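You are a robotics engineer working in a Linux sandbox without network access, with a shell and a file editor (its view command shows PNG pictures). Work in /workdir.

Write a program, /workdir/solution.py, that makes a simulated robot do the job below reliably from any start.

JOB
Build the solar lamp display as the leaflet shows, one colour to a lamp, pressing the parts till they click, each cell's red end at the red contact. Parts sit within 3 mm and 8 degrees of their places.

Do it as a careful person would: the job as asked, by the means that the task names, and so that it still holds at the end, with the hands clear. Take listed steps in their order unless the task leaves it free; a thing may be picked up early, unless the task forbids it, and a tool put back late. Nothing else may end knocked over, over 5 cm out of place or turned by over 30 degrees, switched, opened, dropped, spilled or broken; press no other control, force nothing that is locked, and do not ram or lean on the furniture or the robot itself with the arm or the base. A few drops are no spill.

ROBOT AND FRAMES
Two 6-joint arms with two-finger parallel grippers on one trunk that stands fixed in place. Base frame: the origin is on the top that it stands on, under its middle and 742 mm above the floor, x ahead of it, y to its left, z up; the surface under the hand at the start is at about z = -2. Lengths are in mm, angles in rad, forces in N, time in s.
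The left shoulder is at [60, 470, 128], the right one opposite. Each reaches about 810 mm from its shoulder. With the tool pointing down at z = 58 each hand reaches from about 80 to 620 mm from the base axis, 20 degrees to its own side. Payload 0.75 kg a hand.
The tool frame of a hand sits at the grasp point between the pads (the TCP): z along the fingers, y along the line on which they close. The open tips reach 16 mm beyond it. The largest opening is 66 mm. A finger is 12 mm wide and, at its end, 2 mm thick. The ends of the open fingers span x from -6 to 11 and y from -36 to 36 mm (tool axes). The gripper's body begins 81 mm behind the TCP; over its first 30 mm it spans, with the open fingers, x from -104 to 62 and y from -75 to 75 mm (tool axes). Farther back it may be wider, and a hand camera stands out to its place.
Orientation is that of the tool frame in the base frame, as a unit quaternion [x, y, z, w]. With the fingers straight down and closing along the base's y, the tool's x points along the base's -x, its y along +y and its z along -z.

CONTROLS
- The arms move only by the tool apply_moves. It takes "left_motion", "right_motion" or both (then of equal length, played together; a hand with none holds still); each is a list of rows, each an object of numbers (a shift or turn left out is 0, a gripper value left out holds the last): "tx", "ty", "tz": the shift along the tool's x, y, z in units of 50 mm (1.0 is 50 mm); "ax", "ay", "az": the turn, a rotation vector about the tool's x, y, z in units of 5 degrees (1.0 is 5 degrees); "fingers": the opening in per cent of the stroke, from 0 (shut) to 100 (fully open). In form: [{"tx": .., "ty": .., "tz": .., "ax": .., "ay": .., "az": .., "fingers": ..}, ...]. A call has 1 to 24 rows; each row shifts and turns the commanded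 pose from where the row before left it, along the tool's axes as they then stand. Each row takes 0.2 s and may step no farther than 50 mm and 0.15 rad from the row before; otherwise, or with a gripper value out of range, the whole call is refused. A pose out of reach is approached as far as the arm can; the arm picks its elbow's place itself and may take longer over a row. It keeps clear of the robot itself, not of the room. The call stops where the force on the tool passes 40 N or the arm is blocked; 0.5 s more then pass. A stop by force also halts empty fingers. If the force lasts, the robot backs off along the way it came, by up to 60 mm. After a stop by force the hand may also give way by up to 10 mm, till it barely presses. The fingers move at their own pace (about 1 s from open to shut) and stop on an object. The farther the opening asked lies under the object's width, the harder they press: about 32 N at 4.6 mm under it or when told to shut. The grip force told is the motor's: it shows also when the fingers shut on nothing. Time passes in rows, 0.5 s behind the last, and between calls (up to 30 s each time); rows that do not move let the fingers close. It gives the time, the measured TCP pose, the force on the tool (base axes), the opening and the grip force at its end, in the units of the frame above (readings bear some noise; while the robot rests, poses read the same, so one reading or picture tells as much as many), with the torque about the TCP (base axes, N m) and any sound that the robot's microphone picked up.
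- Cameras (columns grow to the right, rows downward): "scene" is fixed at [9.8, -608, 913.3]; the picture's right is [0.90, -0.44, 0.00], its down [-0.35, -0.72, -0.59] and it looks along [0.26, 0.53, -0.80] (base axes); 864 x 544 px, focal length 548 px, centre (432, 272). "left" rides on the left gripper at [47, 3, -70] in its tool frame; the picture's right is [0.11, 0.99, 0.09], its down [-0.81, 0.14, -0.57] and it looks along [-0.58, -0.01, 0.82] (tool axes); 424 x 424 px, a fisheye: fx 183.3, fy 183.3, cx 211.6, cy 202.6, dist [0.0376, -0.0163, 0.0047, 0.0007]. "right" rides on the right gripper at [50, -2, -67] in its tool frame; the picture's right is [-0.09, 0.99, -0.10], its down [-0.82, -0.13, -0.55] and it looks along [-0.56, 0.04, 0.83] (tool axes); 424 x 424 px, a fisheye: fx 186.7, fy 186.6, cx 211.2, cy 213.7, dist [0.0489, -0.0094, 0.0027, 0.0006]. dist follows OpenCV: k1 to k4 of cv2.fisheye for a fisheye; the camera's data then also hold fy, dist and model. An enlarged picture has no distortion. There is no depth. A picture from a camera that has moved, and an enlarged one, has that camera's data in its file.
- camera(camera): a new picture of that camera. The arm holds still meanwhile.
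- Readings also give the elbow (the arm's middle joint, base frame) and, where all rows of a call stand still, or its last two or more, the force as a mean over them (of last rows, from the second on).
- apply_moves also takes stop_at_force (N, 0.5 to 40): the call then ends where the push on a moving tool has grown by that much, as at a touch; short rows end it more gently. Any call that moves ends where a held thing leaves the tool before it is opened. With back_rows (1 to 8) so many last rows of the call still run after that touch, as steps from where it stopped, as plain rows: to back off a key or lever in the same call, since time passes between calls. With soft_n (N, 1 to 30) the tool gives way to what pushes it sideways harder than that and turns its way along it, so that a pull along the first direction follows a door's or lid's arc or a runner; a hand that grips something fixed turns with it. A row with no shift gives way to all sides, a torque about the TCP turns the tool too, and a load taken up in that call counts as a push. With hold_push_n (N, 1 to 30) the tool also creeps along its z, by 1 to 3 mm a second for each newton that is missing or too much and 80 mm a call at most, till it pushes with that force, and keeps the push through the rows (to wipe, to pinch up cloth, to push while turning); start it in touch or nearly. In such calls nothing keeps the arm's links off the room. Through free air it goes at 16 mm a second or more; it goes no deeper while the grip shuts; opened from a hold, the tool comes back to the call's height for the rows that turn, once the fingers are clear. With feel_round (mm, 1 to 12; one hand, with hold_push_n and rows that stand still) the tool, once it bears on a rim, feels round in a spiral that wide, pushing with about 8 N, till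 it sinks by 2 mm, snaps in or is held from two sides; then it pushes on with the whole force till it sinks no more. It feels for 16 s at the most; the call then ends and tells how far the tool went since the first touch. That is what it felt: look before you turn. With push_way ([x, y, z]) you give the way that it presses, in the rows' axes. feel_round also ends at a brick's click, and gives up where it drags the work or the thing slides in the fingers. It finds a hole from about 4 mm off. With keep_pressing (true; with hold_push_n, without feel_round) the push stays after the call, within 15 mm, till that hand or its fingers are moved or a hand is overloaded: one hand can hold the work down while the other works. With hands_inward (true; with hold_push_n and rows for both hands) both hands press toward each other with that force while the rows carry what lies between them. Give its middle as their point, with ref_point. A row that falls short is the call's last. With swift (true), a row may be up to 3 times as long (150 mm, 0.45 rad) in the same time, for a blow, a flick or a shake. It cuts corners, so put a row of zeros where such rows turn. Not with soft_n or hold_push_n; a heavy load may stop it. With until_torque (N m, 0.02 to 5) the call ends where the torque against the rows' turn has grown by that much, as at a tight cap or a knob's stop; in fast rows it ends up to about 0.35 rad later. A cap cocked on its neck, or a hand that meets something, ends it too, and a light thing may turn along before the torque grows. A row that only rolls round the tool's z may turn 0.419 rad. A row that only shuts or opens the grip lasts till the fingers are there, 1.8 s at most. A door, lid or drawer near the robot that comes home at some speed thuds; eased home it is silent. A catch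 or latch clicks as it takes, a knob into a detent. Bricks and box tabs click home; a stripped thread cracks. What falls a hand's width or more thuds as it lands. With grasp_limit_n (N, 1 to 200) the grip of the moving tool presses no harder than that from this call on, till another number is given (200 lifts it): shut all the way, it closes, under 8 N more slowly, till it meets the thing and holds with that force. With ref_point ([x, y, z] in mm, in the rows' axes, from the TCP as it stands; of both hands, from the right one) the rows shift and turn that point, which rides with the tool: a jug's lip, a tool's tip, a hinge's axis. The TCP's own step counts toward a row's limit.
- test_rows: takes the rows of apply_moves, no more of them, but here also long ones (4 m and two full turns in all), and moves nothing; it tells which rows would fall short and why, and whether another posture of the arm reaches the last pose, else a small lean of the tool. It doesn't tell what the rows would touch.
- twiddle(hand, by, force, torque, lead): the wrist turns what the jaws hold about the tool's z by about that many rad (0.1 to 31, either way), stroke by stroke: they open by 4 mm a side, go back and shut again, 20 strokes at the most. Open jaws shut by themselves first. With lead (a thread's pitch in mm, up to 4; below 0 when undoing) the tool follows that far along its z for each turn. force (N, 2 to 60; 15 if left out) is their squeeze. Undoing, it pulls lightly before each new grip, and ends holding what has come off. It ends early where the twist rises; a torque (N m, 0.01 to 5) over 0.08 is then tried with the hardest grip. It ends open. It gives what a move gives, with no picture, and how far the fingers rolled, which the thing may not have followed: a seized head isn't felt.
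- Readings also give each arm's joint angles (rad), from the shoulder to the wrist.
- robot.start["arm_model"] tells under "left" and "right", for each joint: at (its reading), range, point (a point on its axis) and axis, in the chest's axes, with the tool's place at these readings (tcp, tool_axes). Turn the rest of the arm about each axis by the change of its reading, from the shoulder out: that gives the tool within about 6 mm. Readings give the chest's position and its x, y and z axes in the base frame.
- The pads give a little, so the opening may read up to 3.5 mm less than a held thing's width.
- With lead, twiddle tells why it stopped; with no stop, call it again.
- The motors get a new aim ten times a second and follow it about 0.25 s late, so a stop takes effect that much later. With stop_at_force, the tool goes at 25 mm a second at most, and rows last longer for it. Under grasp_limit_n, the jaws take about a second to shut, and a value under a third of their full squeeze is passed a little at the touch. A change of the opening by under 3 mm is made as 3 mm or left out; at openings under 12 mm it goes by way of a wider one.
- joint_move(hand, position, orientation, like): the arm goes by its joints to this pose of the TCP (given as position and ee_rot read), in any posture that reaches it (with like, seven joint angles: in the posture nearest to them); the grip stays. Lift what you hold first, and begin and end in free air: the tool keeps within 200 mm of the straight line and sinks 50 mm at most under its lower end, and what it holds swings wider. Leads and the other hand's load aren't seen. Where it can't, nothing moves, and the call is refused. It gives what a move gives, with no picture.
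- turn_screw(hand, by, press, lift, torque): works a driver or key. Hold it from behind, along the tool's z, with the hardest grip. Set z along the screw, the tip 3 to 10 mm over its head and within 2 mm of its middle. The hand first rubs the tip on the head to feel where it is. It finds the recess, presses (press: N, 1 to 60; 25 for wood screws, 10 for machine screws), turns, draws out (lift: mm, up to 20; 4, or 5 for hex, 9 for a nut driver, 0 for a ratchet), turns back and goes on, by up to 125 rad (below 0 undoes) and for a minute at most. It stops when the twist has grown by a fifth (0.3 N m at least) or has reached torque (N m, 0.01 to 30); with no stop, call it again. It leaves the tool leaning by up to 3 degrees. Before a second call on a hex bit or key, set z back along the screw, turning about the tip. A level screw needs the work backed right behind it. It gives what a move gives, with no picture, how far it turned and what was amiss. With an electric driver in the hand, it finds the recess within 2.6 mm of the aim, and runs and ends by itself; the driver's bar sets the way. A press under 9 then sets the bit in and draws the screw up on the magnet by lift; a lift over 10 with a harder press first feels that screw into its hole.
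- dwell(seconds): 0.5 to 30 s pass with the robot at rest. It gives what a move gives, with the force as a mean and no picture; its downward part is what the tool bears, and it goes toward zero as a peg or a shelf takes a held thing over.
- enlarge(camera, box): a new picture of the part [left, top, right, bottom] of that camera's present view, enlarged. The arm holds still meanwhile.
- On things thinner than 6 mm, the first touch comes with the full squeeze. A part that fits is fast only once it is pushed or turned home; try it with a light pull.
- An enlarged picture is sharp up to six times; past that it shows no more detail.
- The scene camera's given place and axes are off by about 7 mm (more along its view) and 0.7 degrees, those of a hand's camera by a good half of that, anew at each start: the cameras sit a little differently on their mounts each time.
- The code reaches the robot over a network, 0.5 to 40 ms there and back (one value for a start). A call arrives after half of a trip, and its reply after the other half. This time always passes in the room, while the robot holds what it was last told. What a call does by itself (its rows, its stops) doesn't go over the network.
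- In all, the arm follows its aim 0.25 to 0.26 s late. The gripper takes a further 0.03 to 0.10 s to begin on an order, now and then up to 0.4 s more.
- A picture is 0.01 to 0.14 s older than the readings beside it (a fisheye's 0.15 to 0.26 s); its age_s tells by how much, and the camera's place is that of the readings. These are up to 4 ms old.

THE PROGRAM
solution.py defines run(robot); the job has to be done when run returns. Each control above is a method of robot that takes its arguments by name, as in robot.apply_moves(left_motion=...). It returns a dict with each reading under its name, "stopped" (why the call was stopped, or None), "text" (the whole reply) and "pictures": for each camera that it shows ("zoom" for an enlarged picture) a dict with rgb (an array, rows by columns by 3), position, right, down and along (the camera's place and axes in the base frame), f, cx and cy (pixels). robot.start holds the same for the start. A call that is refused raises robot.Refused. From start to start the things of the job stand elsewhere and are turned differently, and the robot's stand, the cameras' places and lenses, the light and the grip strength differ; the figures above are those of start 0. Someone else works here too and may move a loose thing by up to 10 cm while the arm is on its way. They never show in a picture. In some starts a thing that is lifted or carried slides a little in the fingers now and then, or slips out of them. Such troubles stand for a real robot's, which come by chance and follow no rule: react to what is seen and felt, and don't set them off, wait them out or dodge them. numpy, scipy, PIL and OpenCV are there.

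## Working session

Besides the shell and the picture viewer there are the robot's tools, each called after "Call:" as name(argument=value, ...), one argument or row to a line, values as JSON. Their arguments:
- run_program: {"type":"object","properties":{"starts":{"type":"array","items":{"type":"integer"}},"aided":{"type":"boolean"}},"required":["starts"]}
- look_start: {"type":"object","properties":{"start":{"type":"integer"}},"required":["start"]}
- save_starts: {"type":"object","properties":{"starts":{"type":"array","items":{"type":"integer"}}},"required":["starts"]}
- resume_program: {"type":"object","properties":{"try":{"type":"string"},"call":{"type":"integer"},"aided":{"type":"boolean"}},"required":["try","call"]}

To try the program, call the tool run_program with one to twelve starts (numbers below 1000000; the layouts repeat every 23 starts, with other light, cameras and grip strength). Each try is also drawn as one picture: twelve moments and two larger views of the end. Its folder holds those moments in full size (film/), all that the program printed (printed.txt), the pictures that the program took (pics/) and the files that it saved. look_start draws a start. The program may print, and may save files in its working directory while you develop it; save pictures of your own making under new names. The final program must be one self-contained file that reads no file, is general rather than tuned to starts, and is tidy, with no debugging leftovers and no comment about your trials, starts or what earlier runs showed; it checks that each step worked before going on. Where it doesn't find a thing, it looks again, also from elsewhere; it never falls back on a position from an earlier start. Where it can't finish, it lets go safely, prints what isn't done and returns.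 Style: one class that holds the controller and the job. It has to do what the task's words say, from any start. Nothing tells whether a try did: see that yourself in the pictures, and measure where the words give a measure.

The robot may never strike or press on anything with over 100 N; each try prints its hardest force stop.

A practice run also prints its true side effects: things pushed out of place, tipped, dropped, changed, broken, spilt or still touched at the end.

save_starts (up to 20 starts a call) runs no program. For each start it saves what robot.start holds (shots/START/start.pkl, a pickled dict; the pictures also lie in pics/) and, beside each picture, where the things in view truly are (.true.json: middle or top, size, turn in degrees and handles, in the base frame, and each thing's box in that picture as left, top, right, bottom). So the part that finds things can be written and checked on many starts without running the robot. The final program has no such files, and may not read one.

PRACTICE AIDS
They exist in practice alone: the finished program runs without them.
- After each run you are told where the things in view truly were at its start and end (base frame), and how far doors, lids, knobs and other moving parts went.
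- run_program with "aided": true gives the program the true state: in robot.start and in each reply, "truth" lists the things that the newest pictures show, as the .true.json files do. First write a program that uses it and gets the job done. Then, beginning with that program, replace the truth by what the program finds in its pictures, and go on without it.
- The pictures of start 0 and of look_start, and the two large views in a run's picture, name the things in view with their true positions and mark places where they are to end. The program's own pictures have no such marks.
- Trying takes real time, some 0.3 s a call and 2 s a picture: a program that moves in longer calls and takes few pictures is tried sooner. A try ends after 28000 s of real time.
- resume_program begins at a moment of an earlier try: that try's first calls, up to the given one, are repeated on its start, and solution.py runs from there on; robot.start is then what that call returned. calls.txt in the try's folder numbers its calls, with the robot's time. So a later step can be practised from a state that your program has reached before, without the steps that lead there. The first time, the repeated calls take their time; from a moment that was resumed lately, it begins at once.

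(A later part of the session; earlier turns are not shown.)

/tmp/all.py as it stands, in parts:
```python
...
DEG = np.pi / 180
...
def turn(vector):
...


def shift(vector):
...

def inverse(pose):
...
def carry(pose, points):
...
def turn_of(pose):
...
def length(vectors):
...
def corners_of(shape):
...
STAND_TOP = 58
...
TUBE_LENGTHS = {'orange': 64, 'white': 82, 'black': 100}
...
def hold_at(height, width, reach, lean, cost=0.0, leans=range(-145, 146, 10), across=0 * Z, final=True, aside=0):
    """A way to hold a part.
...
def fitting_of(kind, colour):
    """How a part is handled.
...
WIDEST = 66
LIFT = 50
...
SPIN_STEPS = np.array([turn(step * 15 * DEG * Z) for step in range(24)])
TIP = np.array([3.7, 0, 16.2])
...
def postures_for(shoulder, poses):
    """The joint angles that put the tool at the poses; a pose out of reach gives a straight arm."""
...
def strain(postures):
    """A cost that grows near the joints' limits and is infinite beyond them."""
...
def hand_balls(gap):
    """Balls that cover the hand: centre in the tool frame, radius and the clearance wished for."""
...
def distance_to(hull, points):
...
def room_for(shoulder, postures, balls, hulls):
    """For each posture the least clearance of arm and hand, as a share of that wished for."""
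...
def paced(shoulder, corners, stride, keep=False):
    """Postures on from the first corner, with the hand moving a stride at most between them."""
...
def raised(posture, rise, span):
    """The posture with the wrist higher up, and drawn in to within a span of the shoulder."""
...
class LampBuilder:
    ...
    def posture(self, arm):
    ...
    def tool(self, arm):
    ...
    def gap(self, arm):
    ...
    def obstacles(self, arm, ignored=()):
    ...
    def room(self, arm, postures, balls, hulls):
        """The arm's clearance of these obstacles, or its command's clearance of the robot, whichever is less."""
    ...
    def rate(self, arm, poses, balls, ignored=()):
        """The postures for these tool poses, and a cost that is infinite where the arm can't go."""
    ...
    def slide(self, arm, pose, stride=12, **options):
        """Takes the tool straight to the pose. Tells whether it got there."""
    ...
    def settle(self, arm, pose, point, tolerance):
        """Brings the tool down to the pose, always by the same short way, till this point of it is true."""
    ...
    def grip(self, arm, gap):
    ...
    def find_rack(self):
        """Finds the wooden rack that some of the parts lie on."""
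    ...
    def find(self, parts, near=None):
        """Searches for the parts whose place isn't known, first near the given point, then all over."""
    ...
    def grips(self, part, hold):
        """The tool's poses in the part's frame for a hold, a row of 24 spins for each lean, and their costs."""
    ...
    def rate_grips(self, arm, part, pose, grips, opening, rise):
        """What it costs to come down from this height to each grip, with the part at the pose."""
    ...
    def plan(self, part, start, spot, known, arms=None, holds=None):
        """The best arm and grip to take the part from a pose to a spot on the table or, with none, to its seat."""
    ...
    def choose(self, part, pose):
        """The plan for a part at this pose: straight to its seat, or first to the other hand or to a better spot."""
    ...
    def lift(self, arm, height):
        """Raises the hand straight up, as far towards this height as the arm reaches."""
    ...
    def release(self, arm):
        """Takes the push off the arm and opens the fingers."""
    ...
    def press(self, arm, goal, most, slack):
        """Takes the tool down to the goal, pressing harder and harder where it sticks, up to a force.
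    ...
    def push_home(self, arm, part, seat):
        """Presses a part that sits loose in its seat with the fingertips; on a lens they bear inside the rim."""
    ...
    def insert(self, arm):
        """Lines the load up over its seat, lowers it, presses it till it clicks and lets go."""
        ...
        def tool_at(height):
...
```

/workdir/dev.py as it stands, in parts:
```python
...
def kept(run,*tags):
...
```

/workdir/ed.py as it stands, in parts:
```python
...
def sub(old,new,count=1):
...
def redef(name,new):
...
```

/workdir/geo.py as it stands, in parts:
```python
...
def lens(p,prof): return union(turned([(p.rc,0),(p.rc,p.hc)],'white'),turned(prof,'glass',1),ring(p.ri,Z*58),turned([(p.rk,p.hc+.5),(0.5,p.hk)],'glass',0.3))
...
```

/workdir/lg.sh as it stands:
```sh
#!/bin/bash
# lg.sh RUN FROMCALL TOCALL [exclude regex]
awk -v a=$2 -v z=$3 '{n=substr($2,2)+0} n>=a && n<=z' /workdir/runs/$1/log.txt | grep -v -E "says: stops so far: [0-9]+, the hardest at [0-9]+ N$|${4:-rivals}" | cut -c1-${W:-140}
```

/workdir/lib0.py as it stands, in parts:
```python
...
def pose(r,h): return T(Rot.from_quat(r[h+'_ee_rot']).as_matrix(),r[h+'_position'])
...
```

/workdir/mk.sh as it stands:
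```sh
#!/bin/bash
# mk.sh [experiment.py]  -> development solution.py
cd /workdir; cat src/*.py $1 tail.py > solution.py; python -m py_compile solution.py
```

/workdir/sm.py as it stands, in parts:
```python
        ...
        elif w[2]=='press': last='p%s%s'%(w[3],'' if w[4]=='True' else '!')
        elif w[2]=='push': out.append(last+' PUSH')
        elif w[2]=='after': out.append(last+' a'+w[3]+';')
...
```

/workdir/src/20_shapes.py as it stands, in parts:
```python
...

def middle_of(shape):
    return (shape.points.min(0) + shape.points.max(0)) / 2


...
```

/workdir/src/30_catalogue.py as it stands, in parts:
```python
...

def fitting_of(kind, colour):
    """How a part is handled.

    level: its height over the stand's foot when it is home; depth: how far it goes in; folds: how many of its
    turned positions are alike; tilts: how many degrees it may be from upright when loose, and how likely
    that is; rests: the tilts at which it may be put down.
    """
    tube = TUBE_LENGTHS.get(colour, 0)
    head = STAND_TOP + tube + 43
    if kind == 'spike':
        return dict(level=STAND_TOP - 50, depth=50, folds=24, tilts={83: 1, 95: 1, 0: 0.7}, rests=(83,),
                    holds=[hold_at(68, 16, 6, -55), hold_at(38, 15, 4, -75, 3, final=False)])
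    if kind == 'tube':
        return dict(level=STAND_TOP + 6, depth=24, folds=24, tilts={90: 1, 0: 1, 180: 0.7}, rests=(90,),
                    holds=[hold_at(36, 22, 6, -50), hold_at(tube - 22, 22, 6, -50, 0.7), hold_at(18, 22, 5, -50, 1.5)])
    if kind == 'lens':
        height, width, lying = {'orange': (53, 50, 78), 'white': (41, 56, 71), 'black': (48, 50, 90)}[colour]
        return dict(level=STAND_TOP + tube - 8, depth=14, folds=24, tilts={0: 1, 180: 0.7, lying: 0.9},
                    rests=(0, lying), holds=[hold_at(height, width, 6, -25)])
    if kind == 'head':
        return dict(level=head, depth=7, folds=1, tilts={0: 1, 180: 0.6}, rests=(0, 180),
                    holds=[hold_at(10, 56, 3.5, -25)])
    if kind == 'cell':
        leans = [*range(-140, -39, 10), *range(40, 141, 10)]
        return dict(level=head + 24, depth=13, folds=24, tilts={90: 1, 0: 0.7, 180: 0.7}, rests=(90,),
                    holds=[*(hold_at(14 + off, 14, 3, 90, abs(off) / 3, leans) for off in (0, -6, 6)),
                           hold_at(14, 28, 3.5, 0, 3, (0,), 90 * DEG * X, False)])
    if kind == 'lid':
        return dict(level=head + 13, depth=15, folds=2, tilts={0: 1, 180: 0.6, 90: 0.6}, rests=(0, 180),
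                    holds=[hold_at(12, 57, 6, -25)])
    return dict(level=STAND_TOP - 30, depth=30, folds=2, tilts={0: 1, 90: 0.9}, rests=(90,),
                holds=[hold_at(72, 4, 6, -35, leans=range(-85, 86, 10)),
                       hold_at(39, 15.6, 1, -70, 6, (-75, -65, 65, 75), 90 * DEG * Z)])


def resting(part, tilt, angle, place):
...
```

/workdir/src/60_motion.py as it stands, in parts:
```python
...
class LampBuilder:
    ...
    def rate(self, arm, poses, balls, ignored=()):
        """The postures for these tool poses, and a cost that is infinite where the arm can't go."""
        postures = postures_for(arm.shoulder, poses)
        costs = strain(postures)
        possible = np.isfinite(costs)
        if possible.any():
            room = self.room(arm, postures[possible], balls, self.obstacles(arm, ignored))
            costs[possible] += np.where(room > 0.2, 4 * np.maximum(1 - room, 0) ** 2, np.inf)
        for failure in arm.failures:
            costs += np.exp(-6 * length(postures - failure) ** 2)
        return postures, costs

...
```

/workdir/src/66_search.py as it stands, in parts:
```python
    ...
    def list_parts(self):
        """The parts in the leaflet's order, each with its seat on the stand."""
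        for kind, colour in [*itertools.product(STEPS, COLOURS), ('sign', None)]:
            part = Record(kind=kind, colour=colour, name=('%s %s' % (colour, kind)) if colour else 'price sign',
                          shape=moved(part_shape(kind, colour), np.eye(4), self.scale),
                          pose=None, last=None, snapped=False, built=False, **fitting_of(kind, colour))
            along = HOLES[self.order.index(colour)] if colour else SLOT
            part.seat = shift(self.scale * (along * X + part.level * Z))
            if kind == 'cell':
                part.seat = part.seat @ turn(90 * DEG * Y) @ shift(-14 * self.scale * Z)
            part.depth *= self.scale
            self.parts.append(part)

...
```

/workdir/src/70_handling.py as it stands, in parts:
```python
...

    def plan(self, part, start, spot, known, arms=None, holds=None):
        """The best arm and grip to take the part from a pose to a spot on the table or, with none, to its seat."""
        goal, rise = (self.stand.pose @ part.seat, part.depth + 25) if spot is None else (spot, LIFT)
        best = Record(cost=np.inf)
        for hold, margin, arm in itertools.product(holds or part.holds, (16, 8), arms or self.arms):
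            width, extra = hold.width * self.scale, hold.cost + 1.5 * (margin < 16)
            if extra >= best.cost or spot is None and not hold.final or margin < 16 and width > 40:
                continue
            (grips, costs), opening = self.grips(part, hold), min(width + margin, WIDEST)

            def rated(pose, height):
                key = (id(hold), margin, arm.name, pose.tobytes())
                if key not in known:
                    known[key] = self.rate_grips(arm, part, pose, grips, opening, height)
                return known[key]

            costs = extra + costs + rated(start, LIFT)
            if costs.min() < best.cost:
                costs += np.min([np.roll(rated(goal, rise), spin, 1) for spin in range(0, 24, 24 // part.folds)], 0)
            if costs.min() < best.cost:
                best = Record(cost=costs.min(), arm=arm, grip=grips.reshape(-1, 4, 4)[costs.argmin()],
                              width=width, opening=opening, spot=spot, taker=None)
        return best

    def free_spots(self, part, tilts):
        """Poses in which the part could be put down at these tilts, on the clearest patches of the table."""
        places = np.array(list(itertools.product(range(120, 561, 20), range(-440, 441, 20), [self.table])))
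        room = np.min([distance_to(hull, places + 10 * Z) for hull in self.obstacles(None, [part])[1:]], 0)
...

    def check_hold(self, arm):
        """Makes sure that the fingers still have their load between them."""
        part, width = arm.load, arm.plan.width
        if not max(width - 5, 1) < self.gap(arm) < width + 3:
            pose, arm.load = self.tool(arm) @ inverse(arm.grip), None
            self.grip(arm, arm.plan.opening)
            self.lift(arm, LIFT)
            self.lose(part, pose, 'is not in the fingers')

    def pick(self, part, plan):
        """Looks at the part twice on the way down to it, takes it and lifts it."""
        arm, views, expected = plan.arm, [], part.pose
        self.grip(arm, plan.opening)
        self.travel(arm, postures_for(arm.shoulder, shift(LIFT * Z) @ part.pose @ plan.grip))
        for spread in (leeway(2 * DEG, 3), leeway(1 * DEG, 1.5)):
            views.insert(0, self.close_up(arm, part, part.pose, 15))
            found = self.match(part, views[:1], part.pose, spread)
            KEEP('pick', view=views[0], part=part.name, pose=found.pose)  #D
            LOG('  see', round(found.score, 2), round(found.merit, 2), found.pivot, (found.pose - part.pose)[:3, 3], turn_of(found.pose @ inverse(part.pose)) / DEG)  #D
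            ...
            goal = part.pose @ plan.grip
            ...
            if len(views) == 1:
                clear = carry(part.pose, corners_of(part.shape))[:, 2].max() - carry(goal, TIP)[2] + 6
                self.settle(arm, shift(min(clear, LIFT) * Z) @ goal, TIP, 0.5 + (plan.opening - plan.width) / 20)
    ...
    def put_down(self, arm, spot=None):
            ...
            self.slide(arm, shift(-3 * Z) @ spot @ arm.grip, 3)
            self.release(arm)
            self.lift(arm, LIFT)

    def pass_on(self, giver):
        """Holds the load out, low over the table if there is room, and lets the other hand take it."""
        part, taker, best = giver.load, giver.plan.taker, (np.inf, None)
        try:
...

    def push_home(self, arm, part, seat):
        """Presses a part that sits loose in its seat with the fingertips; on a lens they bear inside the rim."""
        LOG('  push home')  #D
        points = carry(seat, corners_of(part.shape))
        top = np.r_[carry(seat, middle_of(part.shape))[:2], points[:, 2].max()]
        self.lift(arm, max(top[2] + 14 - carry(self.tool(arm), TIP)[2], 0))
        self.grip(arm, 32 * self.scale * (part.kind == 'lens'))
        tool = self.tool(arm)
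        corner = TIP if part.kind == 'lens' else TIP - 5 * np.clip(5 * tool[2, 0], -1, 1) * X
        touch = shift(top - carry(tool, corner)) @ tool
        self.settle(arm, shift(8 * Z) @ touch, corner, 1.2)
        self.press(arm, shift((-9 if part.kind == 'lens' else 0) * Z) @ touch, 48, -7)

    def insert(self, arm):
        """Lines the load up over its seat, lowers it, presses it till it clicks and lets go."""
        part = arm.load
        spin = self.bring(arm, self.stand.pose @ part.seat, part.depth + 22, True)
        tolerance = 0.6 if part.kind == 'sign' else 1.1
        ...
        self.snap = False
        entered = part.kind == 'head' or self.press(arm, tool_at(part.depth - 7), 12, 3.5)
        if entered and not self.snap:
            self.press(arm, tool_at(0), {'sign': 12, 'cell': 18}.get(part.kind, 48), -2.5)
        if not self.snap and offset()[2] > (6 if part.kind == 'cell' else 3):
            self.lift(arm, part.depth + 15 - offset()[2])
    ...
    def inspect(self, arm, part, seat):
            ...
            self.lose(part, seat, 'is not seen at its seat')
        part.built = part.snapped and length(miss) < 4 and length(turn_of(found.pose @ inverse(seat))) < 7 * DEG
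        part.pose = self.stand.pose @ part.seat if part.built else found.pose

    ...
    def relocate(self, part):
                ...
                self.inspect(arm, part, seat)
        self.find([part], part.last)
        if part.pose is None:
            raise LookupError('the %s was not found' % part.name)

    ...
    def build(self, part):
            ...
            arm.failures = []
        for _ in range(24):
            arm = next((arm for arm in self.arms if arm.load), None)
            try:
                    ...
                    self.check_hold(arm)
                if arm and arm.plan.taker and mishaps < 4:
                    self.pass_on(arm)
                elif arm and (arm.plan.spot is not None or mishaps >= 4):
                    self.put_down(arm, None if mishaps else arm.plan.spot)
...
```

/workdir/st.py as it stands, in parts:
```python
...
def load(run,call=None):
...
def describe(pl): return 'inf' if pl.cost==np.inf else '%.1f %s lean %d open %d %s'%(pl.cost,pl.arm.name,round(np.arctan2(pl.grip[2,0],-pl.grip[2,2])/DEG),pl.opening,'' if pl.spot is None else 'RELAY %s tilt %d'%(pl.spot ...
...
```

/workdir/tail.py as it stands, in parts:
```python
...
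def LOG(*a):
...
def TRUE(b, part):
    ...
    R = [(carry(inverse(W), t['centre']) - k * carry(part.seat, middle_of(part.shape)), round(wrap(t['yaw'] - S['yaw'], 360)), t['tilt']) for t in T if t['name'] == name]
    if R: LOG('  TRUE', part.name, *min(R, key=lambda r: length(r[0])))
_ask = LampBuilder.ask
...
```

```bash
cd /workdir && export OPENBLAS_NUM_THREADS=1 && ./lg.sh 024_start1 383 440 MOVED| cut -c1-150; ./lg.sh 024_start4 925 965 MOVED| cut -c1-150;  ./lg.sh 024_start6 958 1010 MOVED| cut -c1-150; python vw.py 024_start1 held,local 395 420 3 400
```

```text
 569.1 #383   after 0.68 0.6 [-0.1 -0.3  1. ] [ 0.3 -0.1  0. ]
 569.1 #383   TRUE black tube [ 0.4 -0.2 -0.1] -54 0
 569.1 #383 STATE black tube
 569.1 #383 orange lens cost 0.0 right lean -25 open 62 
 575.5 #387   see 0.67 0.47 [ 485.2 -306.    25.3] [-0.7  6.6 -0.5] [1.5 0.8 0. ]
 581.2 #392   see 0.59 0.44 [ 485.7 -305.7   25.3] [ 0.7  0.3 -0. ] [-0.1 -0.2 -0. ]
 582.7 #393   down [ 0.   1.6 -1.4]
 586.3 #396   gap 44.5 46.0 33.4 [-0.5  0.   0.7]
 593.0 #400   held 0.54 [ 1.2  0.2 -1. ] [-0.4  0.2  0.2]
 593.0 #402   seat 0.6 0.64 224 [-1.6  0.6  0.8] [-0.3  0.3 -0.2] [-0.1  0.4  2.4]
 597.0 #406   held 0.53 [ 0.2  0.  -0.3] [-0.1  0.2  0. ]
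 597.0 #408   seat 0.61 0.62 142 [-1.8  0.7  0.8] [-0.3  0.3 -0.2] [-0.   0.4  1.7]
 597.0 #408   hover [-0.9  0.4  9.1]
 599.3 #409   press 0 False [1.6, 5.3, 14.3] [ 1.9 -0.5  8.6]
 600.6 #410   press 6 False [0.9, -0.6, 15.4] [ 5.5 -2.2  7.3]
 602.0 #411   press 12 False [5.2, 1.7, 19.6] [ 7.7 -3.5  5.8]
 603.3 #412 TROUBLE the orange lens did not go into its seat
 609.1 #416   held 0.47 [ 2.5 -0.2 -1.6] [ 0.5 10.6 -0.4]
 609.1 #416 TROUBLE the orange lens has slid in the fingers
 614.8 #420   held 0.57 [-0.1 -0.1  0.1] [ 0.1 -0.  -0.1]
 614.8 #422   seat 0.59 0.66 254 [-0.6 -0.3  1. ] [-0.1  0.2 -0.1] [-0.3 -0.2  2. ]
 620.5 #427   held 0.54 [ 0.1 -0.1 -0.1] [ 0. -0. -0.]
 620.5 #429   seat 0.6 0.64 170 [-0.6 -0.5  1. ] [-0.1  0.1 -0.1] [-0.2 -0.1  1.9]
 622.6 #430   hover [0.6 0.8 7.3]
 624.1 #431   press 0 False [2.0, 0.4, 3.5] [-1.3 -0.7  0.4]
 625.3 #432   press 0 False [0.3, 0.2, 4.6] [-0.3 -0.6  1.6]
 626.2 #433   press 6 False [-0.8, 2.0, 10.5] [-0.5 -0.4  1.3]
 627.2 #434   press 12 False [1.6, 0.4, 14.3] [-0.5 -0.5  1.1]
 628.1 #435   press 18 True [1.8, 3.2, 19.4] [-0.9 -0.6  0.2]
 633.3 #440   after 0.56 0.47 [-0.6 -0.4  0.9] [-0.4  0.8  0. ]
 633.3 #440 STATE orange lens
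 633.3 #440 white lens cost 0.0 right lean -25 open 66 
1319.4 #929   held 0.75 [ 0.1 -0.  -0.3] [ 0.   0.3 -0. ]
1319.4 #931   seat 0.64 0.91 28 [ 1.  -0.5 -0.9] [ 0.4 -0.1 -0.2] [-0.3  0.   0.7]
1332.4 #939   hover [ 0.8 -0.6  8.7]
1334.0 #940   press 0 False [0.2, -1.7, 11.5] [3.1 2.1 8.2]
1335.3 #941   press 6 False [2.4, -1.9, 20.2] [3.2 2.8 8.2]
1336.7 #942   press 12 False [1.3, 1.8, 22.6] [2.3 2.7 8.2]
1338.0 #943 TROUBLE the price sign did not go into its seat
1342.4 #947   held 0.75 [ 0.4 -0.  -0.5] [0.1 1.3 0. ]
1342.4 #949   seat 0.68 0.93 35 [ 0.8 -0.3 -1.1] [ 0.4 -0.1 -0.3] [-0.3  0.   0.5]
1346.6 #953   held 0.77 [ 0.1  0.  -0.2] [-0.   0.1 -0. ]
1346.6 #955   seat 0.64 0.92 26 [ 0.7 -0.4 -1. ] [ 0.4 -0.1 -0.2] [-0.3  0.3  0.3]
1348.8 #956   hover [-0.3  0.4  7.7]
1350.3 #957   press 0 False [0.8, 1.0, 4.1] [ 1.  -1.1 -1.2]
1352.3 #958   press 0 False [2.1, -2.8, 10.1] [ 1.2 -0.6  1.8]
1353.2 #959   press 6 False [1.9, -3.2, 13.2] [ 1.5 -0.5  1.7]
1354.2 #960   press 12 False [-1.4, -2.5, 16.4] [ 1.2 -0.5  1.7]
1358.8 #965   after 0.77 0.38 [-0.1 -0.1  0. ] [-0.5  0.1  0.4]
1358.8 #965   TRUE price sign [ 0.   1.3 -0.6] 1 0
1358.8 #965 STATE price sign
1352.8 #958   held 0.76 [-0.1 -0.1  0.2] [-0.4  1.2 -0.8]
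1352.8 #960   seat 0.72 0.83 44 [-1.1  1.3 -2.3] [-0.1 -0.2 -0.1] [0.3 0.7 0.1]
1367.8 #971   held 0.73 [-0.2  0.   0.2] [-0.1  0.3  0.1]
1367.8 #973   seat 0.74 0.91 23 [-1.3  1.  -2. ] [-0.2 -0.1 -0.1] [ 0.2  0.6 -0. ]
1367.8 #973   hover [ 0.2  0.1 11.6]
1370.1 #974   press 0 False [9.1, -4.3, 10.7] [ 2.2 -1.2  8.4]
1371.4 #975   press 6 False [-4.6, 4.3, 14.1] [ 1.1 -1.5  8.4]
1372.7 #976   press 12 False [1.2, -1.3, 20.6] [-0.1 -1.4  8.2]
1374.0 #977 TROUBLE the price sign did not go into its seat
1378.5 #981   held 0.76 [ 0. -0.  0.] [-0.   0.3 -0.1]
1378.5 #983   seat 0.76 0.83 44 [-1.2  0.9 -2.4] [-0.2 -0.2  0.1] [0.4 1.  0.1]
1393.7 #994   held 0.75 [-0.  0. -0.] [-0.  -0.   0.2]
1393.7 #996   seat 0.75 0.84 24 [-1.3  1.1 -2.1] [-0.2 -0.  -0.1] [ 0.2  0.4 -0.2]
1403.5 #1002   hover [ 0.3 -0.3  8.2]
1405.0 #1003   press 0 False [12.6, -8.1, 0.2] [-0.7  0.7 -4.3]
1406.8 #1004   press 0 False [1.7, -2.0, 3.5] [-1.  -0.2  1.6]
1407.7 #1005   press 6 False [-10.6, 4.8, 7.4] [-0.8 -0.2  1.6]
1408.6 #1006   press 12 False [4.8, -5.8, 12.6] [-0.8 -0.6  1.4]
6
```

View /workdir/v/vw.png

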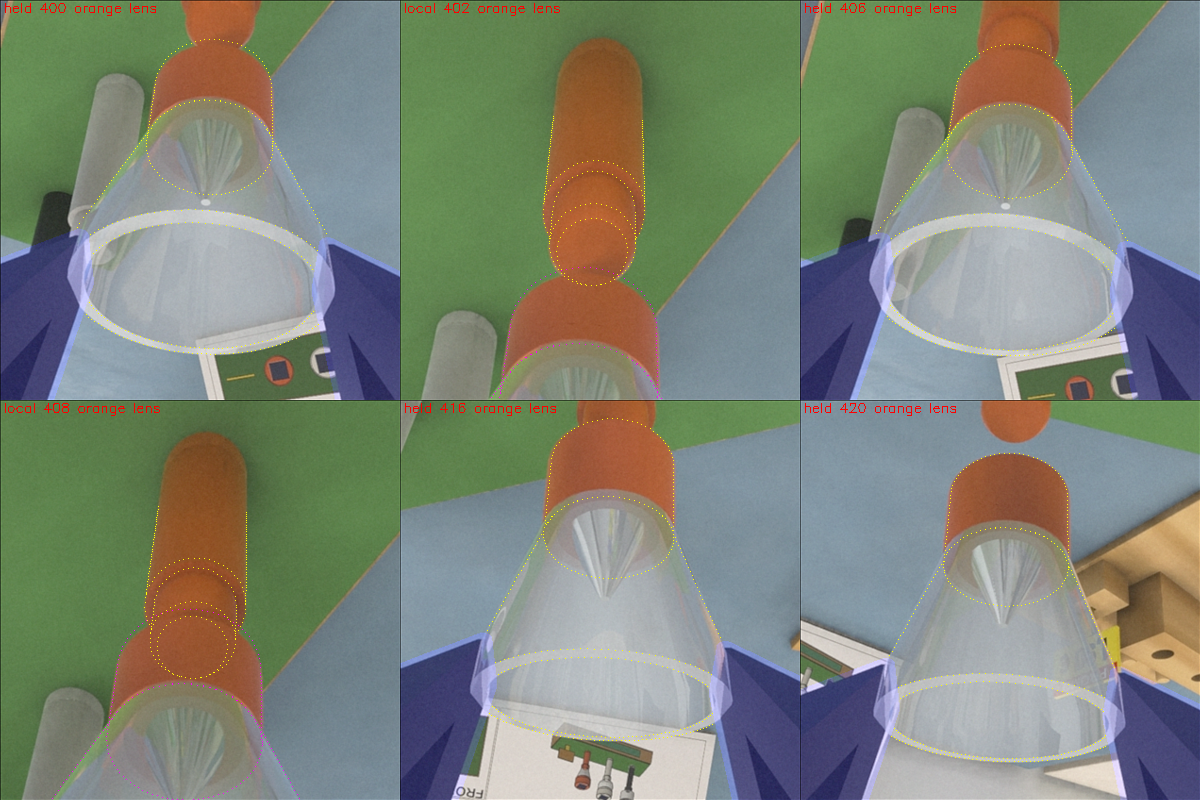

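```bash
cd /workdir && export OPENBLAS_NUM_THREADS=1 && cat > /tmp/r1.py <<'E'
import sys; sys.path.insert(0,'/workdir')
from st import *
run='024_start7'; b=load(run,934); p=b.parts[-1]
def setarm(call):
    b.reading={}
    for a in b.arms:
        k=[k for k in kept(run,'drive') if k.call<=call and k.name==a.name][-1]; b.reading.update(k.r)
setarm(984)
p.pose=shift([523,296,b.table])@turn(60*DEG*Z)
pl=b.choose(p,p.pose); print(describe(pl)); arm=pl.arm
goal=postures_for(arm.shoulder,shift(LIFT*Z)@p.pose@pl.grip); start=b.posture(arm); print(start,goal)
hulls,balls=b.obstacles(arm),b.balls(arm)
for first,last in ((0,0),(0,60),(150,150),(280,280)):
    path=paced(arm.shoulder,np.array([start,raised(start,first,555),raised(goal,last,555),goal]),14)
    print(first,last,room_for(arm.shoulder,path,balls,hulls)[[0,1,2,-5,-4,-3,-2,-1]],b.room(arm,path,balls,hulls).min())
E
python /tmp/r1.py; python - <<'E'
import glob,re,collections
C=collections.Counter()
for f in glob.glob('/workdir/runs/02[24]*/log.txt'):
    t=open(f).read(); kind=None; L=t.split('\n')
    for i,l in enumerate(L):
        if ' cost ' in l: kind=l.split()[3]
        if ' hover ' in l and kind!='head':
            P=[]
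            for m in L[i+1:]:
                if ' press ' in m: P.append(int(m.split()[3]))
                elif 'MOVED' not in m and 'says' not in m: break
            n=P[1:].index(0) if 0 in P[1:] else 'fail'
            C[kind,n]+=1
print(C)
E
```

```text
7.3 left lean -65 open 31 
[-0.75  0.57  1.36  0.88  1.51  1.15] [-0.26  0.19  2.26 -2.61  0.5   2.78]
0 0 [ 0.99  0.5   0.32  0.44  0.15  0.    0.   -0.04] -0.037374885998435005
0 60 [ 1.05  0.62  0.35  3.26  2.33  1.4   0.48 -0.04] -0.037374885998435005
150 150 [ 2.37  3.14  3.97  3.06  2.19  1.3   0.42 -0.04] -0.037374885998435005
280 280 [ 2.39  3.2   4.01  2.78  1.97  1.18  0.36 -0.04] -0.037374885998435005
Counter({('spike', 0): 30, ('tube', 0): 28, ('cell', 0): 28, ('lens', 0): 26, ('lid', 0): 24, ('sign', 0): 7, ('lens', 1): 3, ('sign', 'fail'): 2, ('tube', 1): 2, ('lens', 'fail'): 1})
```

```bash
cd /workdir && export OPENBLAS_NUM_THREADS=1 && python - <<'E'
from ed import *
redef('hold_at','''def hold_at(height, width, reach, lean, cost=0.0, leans=range(-145, 146, 10), across=0 * Z, aside=0, final=True,
            upright=True):
    """A way to hold a part.

    The pads close at this height, on its axis or aside of it, and their tips go past that point by the reach.
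    Leans are the angles in degrees between tool and axis; lean is the best. Only a final hold can seat the part,
    and only an upright one can take it while it stands.
    """
    return Record(point=np.array([aside, 0, height]), width=width, reach=reach, lean=lean, cost=cost, leans=leans,
                  across=turn(across), final=final, upright=upright)
''')
redef('fitting_of','''def fitting_of(kind, colour):
    """How a part is handled.

    level: its height over the stand's foot when it is home; depth: how far it goes in; crown: how far above its
    level fingertips can press on it; folds: how many of its turned positions are alike; tilts: how many degrees it
    may be from upright when loose, and how likely that is; rests: the tilts at which it may be put down.
    """
    tube = TUBE_LENGTHS.get(colour, 0)
    head = STAND_TOP + tube + 43
    if kind == 'spike':
        return dict(level=STAND_TOP - 50, depth=50, crown=80, folds=24, tilts={83: 1, 95: 1, 0: 0.7}, rests=(83,),
                    holds=[hold_at(68, 16, 6, -55), hold_at(38, 15, 4, -75, 3, final=False, upright=False)])
    if kind == 'tube':
        return dict(level=STAND_TOP + 6, depth=24, crown=tube, folds=24, tilts={90: 1, 0: 1, 180: 0.7}, rests=(90,),
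                    holds=[hold_at(36, 22, 6, -50), hold_at(tube - 22, 22, 6, -50, 0.7), hold_at(18, 22, 5, -50, 1.5)])
    if kind == 'lens':
        height, width, lying = {'orange': (53, 50, 78), 'white': (41, 56, 71), 'black': (48, 50, 90)}[colour]
        return dict(level=STAND_TOP + tube - 8, depth=14, crown=49, folds=24, tilts={0: 1, 180: 0.7, lying: 0.9},
                    rests=(0, lying), holds=[hold_at(height, width, 6, -25)])
    if kind == 'head':
        return dict(level=head, depth=7, crown=17, folds=1, tilts={0: 1, 180: 0.6}, rests=(0, 180),
                    holds=[hold_at(10, 56, 3.5, -25)])
    if kind == 'cell':
        leans = [*range(-140, -39, 10), *range(40, 141, 10)]
        return dict(level=head + 24, depth=13, crown=7, folds=24, tilts={90: 1, 0: 0.7, 180: 0.7}, rests=(90,),
                    holds=[*(hold_at(14 + off, 14, 3, 90, abs(off) / 3, leans) for off in (0, -6, 6)),
                           hold_at(14, 28, 3.5, 0, 3, (0,), 90 * DEG * X, final=False)])
    if kind == 'lid':
        return dict(level=head + 13, depth=15, crown=23, folds=2, tilts={0: 1, 180: 0.6, 90: 0.6}, rests=(0, 180),
                    holds=[hold_at(12, 57, 6, -25)])
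    return dict(level=STAND_TOP - 30, depth=30, crown=90, folds=2, tilts={0: 1, 90: 0.9}, rests=(90,),
                holds=[hold_at(72, 4, 6, -35, 0, range(-85, 86, 10)),
                       *(hold_at(80, 4, 5, -35, 1, range(-85, 86, 10), aside=off) for off in (-20, 20)),
                       hold_at(39, 15.6, 1, -70, 6, (-75, -65, 65, 75), 90 * DEG * Z, upright=False)])
''')
redef('plan','''    def plan(self, part, start, spot, known, arms=None, holds=None):
        """The best arm and grip to take the part from a pose to a spot on the table or, with none, to its seat."""
        goal, rise = (self.stand.pose @ part.seat, part.depth + 25) if spot is None else (spot, LIFT)
        holds = [hold for hold in holds or part.holds
                 if (hold.final or spot is not None) and (hold.upright or start[2, 2] < 0.5)]
        best = Record(cost=np.inf)
        for hold, margin, arm in itertools.product(holds, (16, 8), arms or self.arms):
            width, extra = hold.width * self.scale, hold.cost + 1.5 * (margin < 16)
            if extra >= best.cost or margin < 16 and width > 40:
                continue
            (grips, costs), opening = self.grips(part, hold), min(width + margin, WIDEST)
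            hover = max(LIFT, top_of(part.shape, start) - carry(start, hold.point * self.scale)[2] + 20)

            def rated(pose, height):
                key = (id(hold), margin, arm.name, pose.tobytes())
                if key not in known:
                    known[key] = self.rate_grips(arm, part, pose, grips, opening, height)
                return known[key]

            costs = extra + costs + rated(start, hover)
            if costs.min() < best.cost:
                costs += np.min([np.roll(rated(goal, rise), spin, 1) for spin in range(0, 24, 24 // part.folds)], 0)
            if costs.min() < best.cost:
                best = Record(cost=costs.min(), arm=arm, grip=grips.reshape(-1, 4, 4)[costs.argmin()],
                              width=width, opening=opening, hover=hover, spot=spot, taker=None)
        return best
''')
sub('''def middle_of(shape):''','''def top_of(shape, pose):
    return carry(pose, corners_of(shape))[:, 2].max()


def middle_of(shape):''')
sub("shift(LIFT * Z) @ part.pose @ plan.grip","shift(plan.hover * Z) @ part.pose @ plan.grip")
sub("clear = carry(part.pose, corners_of(part.shape))[:, 2].max() - carry(goal, TIP)[2] + 6","clear = top_of(part.shape, part.pose) - carry(goal, TIP)[2] + 6")
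sub("4 * np.maximum(1 - room, 0) ** 2","6 * np.maximum(1 - room, 0) ** 2")
redef('push_home','''    def push_home(self, arm, part, seat):
        """Presses a part that sits loose in its seat with the fingertips: across a cell, inside the rim of a lens."""
        LOG('  push home')  #D
        crown = np.r_[carry(seat, middle_of(part.shape))[:2], seat[2, 3] + part.crown * self.scale]
        clear = top_of(part.shape, seat) + 8
        self.lift(arm, max(clear + 8 - carry(self.tool(arm), TIP)[2], 0))
        self.grip(arm, 32 * self.scale * (part.kind == 'lens'))
        tools = self.tool(arm) @ SPIN_STEPS[[0, 6, -6] if part.kind == 'cell' else [0]]
        corners = [TIP - 5 * np.clip(5 * tool[2, 0], -1, 1) * X for tool in tools]
        touches = np.array([shift(crown - carry(tool, corner)) @ tool for tool, corner in zip(tools, corners)])
        mates = [other for other in self.parts if other.colour == part.colour]
        costs = self.rate(arm, touches, hand_balls(self.gap(arm)), mates)[1]
        best = np.argmin(costs + 4 * (np.arange(len(costs)) == 0))
        LOG('  push', costs)  #D
        self.settle(arm, shift((clear - crown[2]) * Z) @ touches[best], corners[best], 1.2)
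        self.press(arm, touches[best], 36, -7)
''')
sub('''        entered = part.kind == 'head' or self.press(arm, tool_at(part.depth - 7), 12, 3.5)
        if entered and not self.snap:
            self.press(arm, tool_at(0), {'sign': 12, 'cell': 18}.get(part.kind, 48), -2.5)
''','''        entered = part.kind == 'head' or self.press(arm, tool_at(part.depth - 7), 6, 3.5)
        if entered and not self.snap:
            self.press(arm, tool_at(0), 12 if part.kind in ('cell', 'sign') else 48, -2.5)
''')
sub('''        self.release(arm)
        if not self.snap and part.kind != 'sign':
            self.push_home(arm, part, seat)
        part.snapped = self.snap or part.kind == 'sign'
        self.lift(arm, 45)
''','''        if not self.snap and part.kind == 'cell':
            self.lift(arm, 1.5)
        self.release(arm)
        if not self.snap and part.kind != 'sign':
            self.push_home(arm, part, seat)
        part.snapped = self.snap or part.kind == 'sign'
        self.slide(arm, self.tool(arm) @ shift(-12 * Z), 6)
        self.lift(arm, 36)
        self.grip(arm, arm.plan.opening)
''')
sub('''        part.built = part.snapped and length(miss) < 4 and length(turn_of(found.pose @ inverse(seat))) < 7 * DEG
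''','''        part.built = (part.snapped and length(miss) < (3.5 if part.kind == 'sign' else 8)
                      and length(turn_of(found.pose @ inverse(seat))) < 8 * DEG)
''')
sub("mishaps < 4","mishaps < 7"); sub("mishaps >= 4","mishaps >= 7"); sub("for _ in range(24):\n            arm","for _ in range(40):\n            arm")
sub('''        self.find([part], part.last)
''','''        if part.last is not None and self.rack and length(part.last - self.rack.pose[:3, 3]) < 150:
            self.find_rack()
        self.find([part], part.last)
''')
E
for r in 0 1 4 5 6 7; do python st.py 024_start$r | awk -v r=$r '$3>4.5 || $3=="inf" || $2=="sign" {print r, $0}'; done
```

```text
0 orange spike 5.7 left lean -75 open 32  2.3s
0 black spike 8.6 left lean -95 open 31 RELAY [155.59  99.45   2.2 ] tilt 83 2.7s
0 black cell 10.2 left lean 0 open 44 RELAY [427.25 147.45   4.31] tilt 90 1.5s
0 price sign 5.2 left lean 35 open 20 RELAY [304.08 314.09   4.2 ] tilt 0 3.0s
1 orange cell 6.3 left lean 70 open 20  1.6s
1 black cell 5.2 left lean 80 open 28 RELAY [ 120.   -112.88    4.  ] tilt 90 2.5s
1 price sign 0.2 left lean -25 open 19  0.2s
4 orange cell 7.0 left lean 100 open 22  2.7s
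4 white cell 9.2 left lean 60 open 30 RELAY [172.17 147.03  -0.32] tilt 90 2.8s
4 price sign 5.0 left lean 55 open 20 RELAY [367.66 245.33  -0.28] tilt 0 2.6s
5 price sign 0.0 left lean -35 open 19  0.2s
6 orange cell 6.2 left lean 100 open 30 RELAY [227.81  -7.04   3.13] tilt 90 2.8s
6 white cell 9.0 left lean 110 open 30 RELAY [227.81  -7.04   3.13] tilt 90 2.7s
6 black cell 5.3 left lean 100 open 30 RELAY [225.92   0.     3.13] tilt 90 2.3s
6 price sign 0.3 left lean -45 open 20  0.3s
7 white spike 8.6 left lean -95 open 31 RELAY [ 80.15 120.    -0.4 ] tilt 83 3.1s
7 orange cell 10.9 left lean -60 open 22 RELAY [112.97 107.83   1.65] tilt 90 3.5s
7 price sign inf 3.1s
```

```bash
cd /workdir && export OPENBLAS_NUM_THREADS=1 && cat > /tmp/r2.py <<'E'
import sys; sys.path.insert(0,'/workdir')
from st import *
b=load('024_start7',934); p=b.parts[-1]; seat=b.stand.pose@p.seat; print(b.leaflet.pose[:3,3],seat[:3,3])
for arm in b.arms:
  H=b.obstacles(arm,[p]); B=hand_balls(12)
  for hold in p.holds[1:3]:
    G,c=b.grips(p,hold)
    for i,l in enumerate(hold.leans):
      for sp in (0,12):
        T=np.array([shift(h*Z)@seat@G[i,sp] for h in (1,55)]); Q=postures_for(arm.shoulder,T)
        if T[0,0,3]<seat[0,3] or T[0,0,2]>0.3 or T[0,0,2]<-0.8: continue
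        R=np.array([room_for(arm.shoulder,Q,B,[h]) for h in H]); j=R.min(1).argmin(); d=(distance_to(H[j],carry(T[0],B[:,:3]))-B[:,3])
        print(arm.name,hold.point[0],l,sp,'strain',strain(Q),'q5',Q[:,4],'q4',Q[0,3].round(2),'q6',Q[0,5].round(2),'room',R.min(0),j,B[d.argmin(),:3])
E
python /tmp/r2.py
```

```text
[551.79 -36.37  -5.37] [443.93 -23.1   22.73]
left -20 -45 12 strain [inf inf] q5 [2.26 2.31] q4 -0.67 q6 2.11 room [ 0.37 -0.32] 0 [ 8.84  6.02 16.  ]
left -20 -35 12 strain [inf inf] q5 [2.18 2.24] q4 -0.51 q6 2.16 room [0.64 0.42] 0 [ 8.84  6.02 16.  ]
left -20 -25 12 strain [inf inf] q5 [2.09 2.16] q4 -0.36 q6 2.21 room [0.82 0.72] 0 [ 8.84  6.02 16.  ]
left -20 -15 12 strain [inf inf] q5 [2.   2.07] q4 -0.21 q6 2.23 room [0.63 0.87] 36 [ -92.    0. -123.]
left -20 -5 12 strain [inf inf] q5 [1.91 1.98] q4 -0.07 q6 2.24 room [0.47 0.51] 30 [ -66.    0. -123.]
left -20 5 12 strain [inf inf] q5 [1.81 1.88] q4 0.07 q6 2.24 room [-0.22  0.39] 36 [ -92.    0. -123.]
left -20 15 12 strain [inf inf] q5 [1.71 1.78] q4 0.22 q6 2.22 room [-0.81  0.4 ] 36 [ -92.    0. -123.]
left 20 -15 0 strain [inf inf] q5 [1.71 1.78] q4 0.22 q6 -0.92 room [-1.14  0.28] 30 [ 53.   0. -79.]
left 20 -5 0 strain [inf inf] q5 [1.81 1.88] q4 0.07 q6 -0.9 room [-0.27  0.31] 36 [ 53.   0. -79.]
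left 20 5 0 strain [inf inf] q5 [1.9  1.98] q4 -0.07 q6 -0.89 room [0.42 0.49] 30 [ 53.   0. -79.]
left 20 15 0 strain [inf inf] q5 [2.   2.07] q4 -0.21 q6 -0.9 room [0.79 0.95] 30 [ 53.   0. -79.]
left 20 25 0 strain [inf inf] q5 [2.09 2.16] q4 -0.35 q6 -0.93 room [1.05 0.96] 36 [ 53.   0. -79.]
left 20 35 0 strain [inf inf] q5 [2.18 2.24] q4 -0.5 q6 -0.97 room [1.26 0.7 ] 0 [-1.47  6.02 16.  ]
left 20 45 0 strain [inf inf] q5 [2.26 2.31] q4 -0.66 q6 -1.03 room [ 0.49 -0.24] 0 [-1.47  6.02 16.  ]
right -20 -45 12 strain [inf inf] q5 [2.3  2.36] q4 0.63 q6 -2.17 room [-0.13 -0.51] 0 [ 8.84  6.02 16.  ]
right -20 -35 12 strain [inf inf] q5 [2.22 2.29] q4 0.48 q6 -2.23 room [ 0.17 -0.07] 0 [ 8.84  6.02 16.  ]
right -20 -25 12 strain [inf inf] q5 [2.13 2.2 ] q4 0.34 q6 -2.28 room [0.6  0.26] 0 [ 8.84  6.02 16.  ]
right -20 -15 12 strain [inf inf] q5 [2.03 2.1 ] q4 0.2 q6 -2.3 room [0.92 0.68] 36 [ -92.    0. -123.]
right -20 -5 12 strain [inf inf] q5 [1.93 2.  ] q4 0.07 q6 -2.31 room [0.56 0.88] 36 [ -66.    0. -123.]
right -20 5 12 strain [inf inf] q5 [1.82 1.9 ] q4 -0.07 q6 -2.31 room [0.14 1.27] 36 [ -92.    0. -123.]
right -20 15 12 strain [0.4 inf] q5 [1.5  1.79] q4 -0.2 q6 -2.24 room [-0.82  1.54] 36 [ -92.    0. -123.]
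right 20 -15 0 strain [0.63  inf] q5 [1.54 1.79] q4 -0.2 q6 0.88 room [-0.95  1.  ] 36 [ 53.   0. -79.]
right 20 -5 0 strain [inf inf] q5 [1.82 1.9 ] q4 -0.07 q6 0.82 room [-0.58  1.15] 36 [ 53.   0. -79.]
right 20 5 0 strain [inf inf] q5 [1.92 2.  ] q4 0.07 q6 0.82 room [-0.13  0.84] 36 [ 53.   0. -79.]
right 20 15 0 strain [inf inf] q5 [2.03 2.1 ] q4 0.2 q6 0.83 room [0.49 0.69] 36 [ 53.   0. -79.]
right 20 25 0 strain [inf inf] q5 [2.12 2.19] q4 0.33 q6 0.85 room [0.93 0.75] 36 [ 53.   0. -79.]
right 20 35 0 strain [inf inf] q5 [2.22 2.28] q4 0.48 q6 0.9 room [1.11 0.61] 0 [-1.47  6.02 16.  ]
right 20 45 0 strain [inf inf] q5 [2.3  2.36] q4 0.63 q6 0.96 room [ 0.36 -0.42] 0 [-1.47  6.02 16.  ]
```

```bash
cd /workdir && export OPENBLAS_NUM_THREADS=1 && python - <<'E'
from ed import *
redef('hold_at','''def hold_at(height, width, reach, lean, cost=0.0, leans=range(-145, 146, 10), across=0 * Z, aside=0, final=True,
            run_up=0):
    """A way to hold a part.

    The pads close at this height, on its axis or aside of it, and their tips go past that point by the reach.
    Leans are the angles in degrees between tool and axis; lean is the best. Only a final hold can seat the part.
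    The hand comes from above, or with a run-up along its fingers.
    """
    return Record(point=np.array([aside, 0, height]), width=width, reach=reach, lean=lean, cost=cost, leans=leans,
                  across=turn(across), final=final, run_up=run_up)
''')
sub("3, final=False, upright=False)","3, final=False)")
sub("hold_at(39, 15.6, 1, -70, 6, (-75, -65, 65, 75), 90 * DEG * Z, upright=False)])","""hold_at(76, 60, 6, -35, 2, range(-75, 76, 10), 90 * DEG * Z),
                       hold_at(40.5, 15.6, 4, -70, 5, (-75, -65, -55), 90 * DEG * Z, run_up=16)])""")
sub('''        holds = [hold for hold in holds or part.holds
                 if (hold.final or spot is not None) and (hold.upright or start[2, 2] < 0.5)]
''','''        holds = [hold for hold in holds or part.holds if hold.final or spot is not None]
''')
sub('''            width, extra = hold.width * self.scale, hold.cost + 1.5 * (margin < 16)
''','''            width = hold.width * self.scale
            extra = hold.cost + 1.5 * (margin < 16) + 3 * max(width + 5 - WIDEST, 0)
''')
sub("hover=hover, spot=spot","hover=hover, run_up=hold.run_up, spot=spot")
sub('''    def check_hold(self, arm):''','''    def leave(self, arm):
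        """Draws the open fingers back and raises them."""
        self.slide(arm, self.tool(arm) @ shift(-12 * Z), 6)
        self.lift(arm, LIFT - 10)

    def check_hold(self, arm):''')
sub('''            self.grip(arm, arm.plan.opening)
            self.lift(arm, LIFT)
''','''            self.grip(arm, arm.plan.opening)
            self.leave(arm)
''')
sub('''        arm, views, expected = plan.arm, [], part.pose
''','''        arm, views, expected, back = plan.arm, [], part.pose, shift(-plan.run_up * Z)
''')
sub("shift(plan.hover * Z) @ part.pose @ plan.grip","shift(plan.hover * Z) @ part.pose @ plan.grip @ back")
sub('''                clear = top_of(part.shape, part.pose) - carry(goal, TIP)[2] + 6
                self.settle(arm, shift(min(clear, LIFT) * Z) @ goal, TIP, 0.5 + (plan.opening - plan.width) / 20)
''','''                clear = 0 if plan.run_up else min(top_of(part.shape, part.pose) - carry(goal, TIP)[2] + 6, LIFT)
                self.settle(arm, shift(clear * Z) @ goal @ back, TIP, 0.5 + (plan.opening - plan.width) / 20)
''')
sub('''            self.lift(arm, LIFT)
            raise RuntimeError('the fingers did not''','''            self.leave(arm)
            raise RuntimeError('the fingers did not''')
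sub('''            self.release(arm)
            self.lift(arm, LIFT)
''','''            self.release(arm)
            self.leave(arm)
''')
sub('''        self.slide(arm, self.tool(arm) @ shift(-12 * Z), 6)
        self.lift(arm, 36)
''','''        self.leave(arm)
''')
E
cat > /tmp/s1.py <<'E'
import sys; sys.path.insert(0,'/workdir')
from st import *
for run in ['024_start%d'%i for i in (0,1,4,5,6,7)]+['022_start2','022_start3']:
    b=load(run)
    for p in b.parts[:-1]: p.built=True; p.pose=b.stand.pose@p.seat
    p=b.parts[-1]; pl=b.choose(p,p.pose); print(run,round(b.scale,2),describe(pl),pl.taker and describe(b.plan(p,b.stand.pose@p.seat,None,{},[pl.taker])))
E
python /tmp/s1.py
```

```text
024_start0 1.04 5.2 left lean 35 open 20 RELAY [304.08 314.09   4.2 ] tilt 0 0.0 right lean -35 open 20 
024_start1 0.92 0.2 left lean -25 open 19  None
024_start4 1.0 5.0 left lean 55 open 20 RELAY [367.66 245.33  -0.28] tilt 0 0.0 right lean -35 open 20 
024_start5 0.98 0.0 left lean -35 open 19  None
024_start6 1.01 0.3 left lean -45 open 20  None
024_start7 1.0 7.0 left lean -55 open 66  None
022_start2 1.07 5.2 left lean 65 open 20 RELAY [375.89 186.73   5.06] tilt 1 0.0 right lean -35 open 20 
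022_start3 0.96 6.4 left lean 55 open 19 RELAY [394.92 155.47  -0.39] tilt 0 1.4 right lean -15 open 19 
```

```bash
cd /workdir && export OPENBLAS_NUM_THREADS=1 && cat > /tmp/s2.py <<'E'
import sys; sys.path.insert(0,'/workdir')
from st import *
for i in range(12):
    for f in glob.glob('shots/%d/**/*scene.true.json'%i,recursive=True)[:1]:
        T=json.load(open(f)); T=T if isinstance(T,list) else T.get('things',T)
        print(i,[(t['centre'][:2],t['yaw'],t['size'][0]) for t in T if 'stand' in t['name']],end=';')
b=load('024_start7'); rng=np.random.default_rng(0); b.rack=None; print()
for n in range(60):
    x,y,a=rng.uniform(265,390),rng.uniform(-120,60),rng.uniform(-180,180)
    b.stand.pose=shift([x,y,b.table])@turn(a*DEG*Z)
    C=carry(b.stand.pose,corners_of(b.stand.shape)); b.leaflet.pose[0,3]=max(552,C[:,0].max()+20)
    for p in b.parts: p.pose=None; p.built=False
    out=[]
    for p in b.parts:
        seat=b.stand.pose@p.seat
        c=[b.plan(p,seat,None,{},[arm]).cost for arm in b.arms]
        if min(c)>5: out.append('%s %.0f/%.0f'%(p.name,*c))
        p.built=True; p.pose=seat
    if out: print(round(x),round(y),round(a),out)
E
time python /tmp/s2.py
```

```text
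0 [([273.0, 41.0], -91.0, 374.0)];1 [([288.0, -109.0], 124.0, 335.0)];2 [([339.0, -58.0], -83.0, 387.0)];3 [([315.0, -35.0], -27.0, 346.0)];4 [([319.0, 8.0], -88.0, 363.0)];5 [([348.0, 32.0], -171.0, 355.0)];6 [([378.0, -86.0], 61.0, 365.0)];7 [([310.0, -24.0], 1.0, 363.0)];8 [([268.0, 137.0], -13.0, 378.0)];9 [([321.0, -6.0], -96.0, 347.0)];10 [([318.0, 67.0], -89.0, 333.0)];11 [([305.0, -135.0], -90.0, 355.0)];
382 27 -179 ['black cell 5/11']
376 -79 44 ['price sign inf/inf']
real	1m10.568s
user	1m10.241s
sys	0m0.200s
```

```bash
cd /workdir && export OPENBLAS_NUM_THREADS=1 && cat > /tmp/s3.py <<'E'
import sys; sys.path.insert(0,'/workdir')
from st import *
b=load('024_start7'); b.rack=None
x,y,a=376,-79,44
b.stand.pose=shift([x,y,b.table])@turn(a*DEG*Z)
C=carry(b.stand.pose,corners_of(b.stand.shape)); b.leaflet.pose[0,3]=max(552,C[:,0].max()+20); print(b.leaflet.pose)
for p in b.parts[:-1]: p.built=True; p.pose=b.stand.pose@p.seat
p=b.parts[-1]; p.pose=None; seat=b.stand.pose@p.seat; arm=b.arms[0]
H=b.obstacles(arm,[p]); B=hand_balls(66)
for hold in p.holds[3:4]:
    G,c=b.grips(p,hold)
    for i,l in enumerate(hold.leans):
      for sp in (0,12):
        T=np.array([shift(h*Z)@seat@G[i,sp] for h in (1,55)]); Q=postures_for(arm.shoulder,T)
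        if T[0,1,2]>0: continue
        R=np.array([room_for(arm.shoulder,Q,B,[h]) for h in H]); j=R.min(1).argmin(); d=(distance_to(H[j],carry(T[0],B[:,:3]))-B[:,3])
        print(arm.name,hold.point[0],l,sp,'strain',strain(Q),Q[0],'room',R.min(0),j,B[d.argmin(),:3])
E
python /tmp/s3.py
```

```text
[[  0.99  -0.12  -0.01 564.32]
 [  0.12   0.99   0.   -36.37]
 [  0.01  -0.     1.    -5.37]
 [  0.     0.     0.     1.  ]]
left 0 -75 12 strain [inf inf] [-0.85  0.49  1.83  3.05  0.5  -3.07] room [1.13 0.89] 30 [-23.58 -60.76 -45.  ]
left 0 -65 12 strain [inf inf] [-0.85  0.46  1.76  2.95  0.21 -2.97] room [0.84 0.59] 30 [-29. -61. -60.]
left 0 -55 12 strain [inf inf] [-0.84  0.45  1.64  0.35  0.1  -0.37] room [0.53 0.29] 30 [-29. -61. -60.]
left 0 -45 12 strain [0.59 0.15] [-0.84  0.48  1.48  0.07  0.39 -0.1 ] room [0.11 0.03] 30 [-29. -61. -60.]
left 0 -35 12 strain [0. 0.] [-0.84  0.55  1.28  0.03  0.7  -0.06] room [-0.25  0.05] 24 [-29. -61. -60.]
left 0 -25 12 strain [0.   0.05] [-0.84  0.66  1.03  0.02  1.01 -0.04] room [-0.49  0.06] 24 [-29. -61. -60.]
left 0 -15 12 strain [0.35  inf] [-0.84  0.85  0.64  0.01  1.39 -0.03] room [-1.15 -0.07] 30 [  0. -56. -93.]
left 0 -5 12 strain [inf inf] [-0.83  1.08  0.2   0.    1.78 -0.03] room [-1.11  0.03] 30 [  0. -56. -93.]
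left 0 5 0 strain [inf inf] [-0.83  1.08  0.2   0.    1.78  3.11] room [-1.09 -0.77] 30 [  0.  56. -93.]
left 0 15 0 strain [inf inf] [-0.84  0.8   0.74  0.01  1.34  3.11] room [-0.92 -0.14] 30 [  0.  56. -93.]
left 0 25 0 strain [inf inf] [-0.84  0.64  1.09  0.02  0.98  3.1 ] room [-0.49 -0.13] 24 [ 36.  61. -60.]
left 0 35 0 strain [inf inf] [-0.84  0.53  1.33  0.03  0.67  3.08] room [-0.24 -0.01] 24 [ 36.  61. -60.]
left 0 45 0 strain [inf inf] [-0.84  0.47  1.52  0.08  0.37  3.04] room [0.21 0.21] 24 [ 28.51  60.76 -45.  ]
left 0 55 0 strain [inf inf] [-0.84  0.45  1.66  0.47  0.08  2.65] room [0.64 0.48] 30 [ 36.  61. -60.]
left 0 65 0 strain [inf inf] [-0.85  0.46  1.77  2.97  0.23  0.15] room [0.99 0.75] 30 [ 36.  61. -60.]
left 0 75 0 strain [inf inf] [-0.85  0.51  1.84  3.05  0.52  0.06] room [1.13 0.99] 30 [ 28.51  60.76 -45.  ]
```

```bash
cd /workdir && export OPENBLAS_NUM_THREADS=1 && python - <<'E'
from ed import *
sub("(-75, -65, -55), 90 * DEG * Z, run_up=16","range(-83, -47, 5), 90 * DEG * Z, run_up=16")
E
sed -i "s/elif w\[2\]=='push':/elif w[2:4]==['push','home']:/" sm.py
python - <<'E'
s=open('/workdir/tail.py').read()
s=s.replace("if R: LOG('  TRUE'","if R and (part.kind != 'cell' or min(length(r[0]) for r in R) < 60): LOG('  TRUE'")
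open('/workdir/tail.py','w').write(s)
E
./mk.sh
```

```text
(no output)
```

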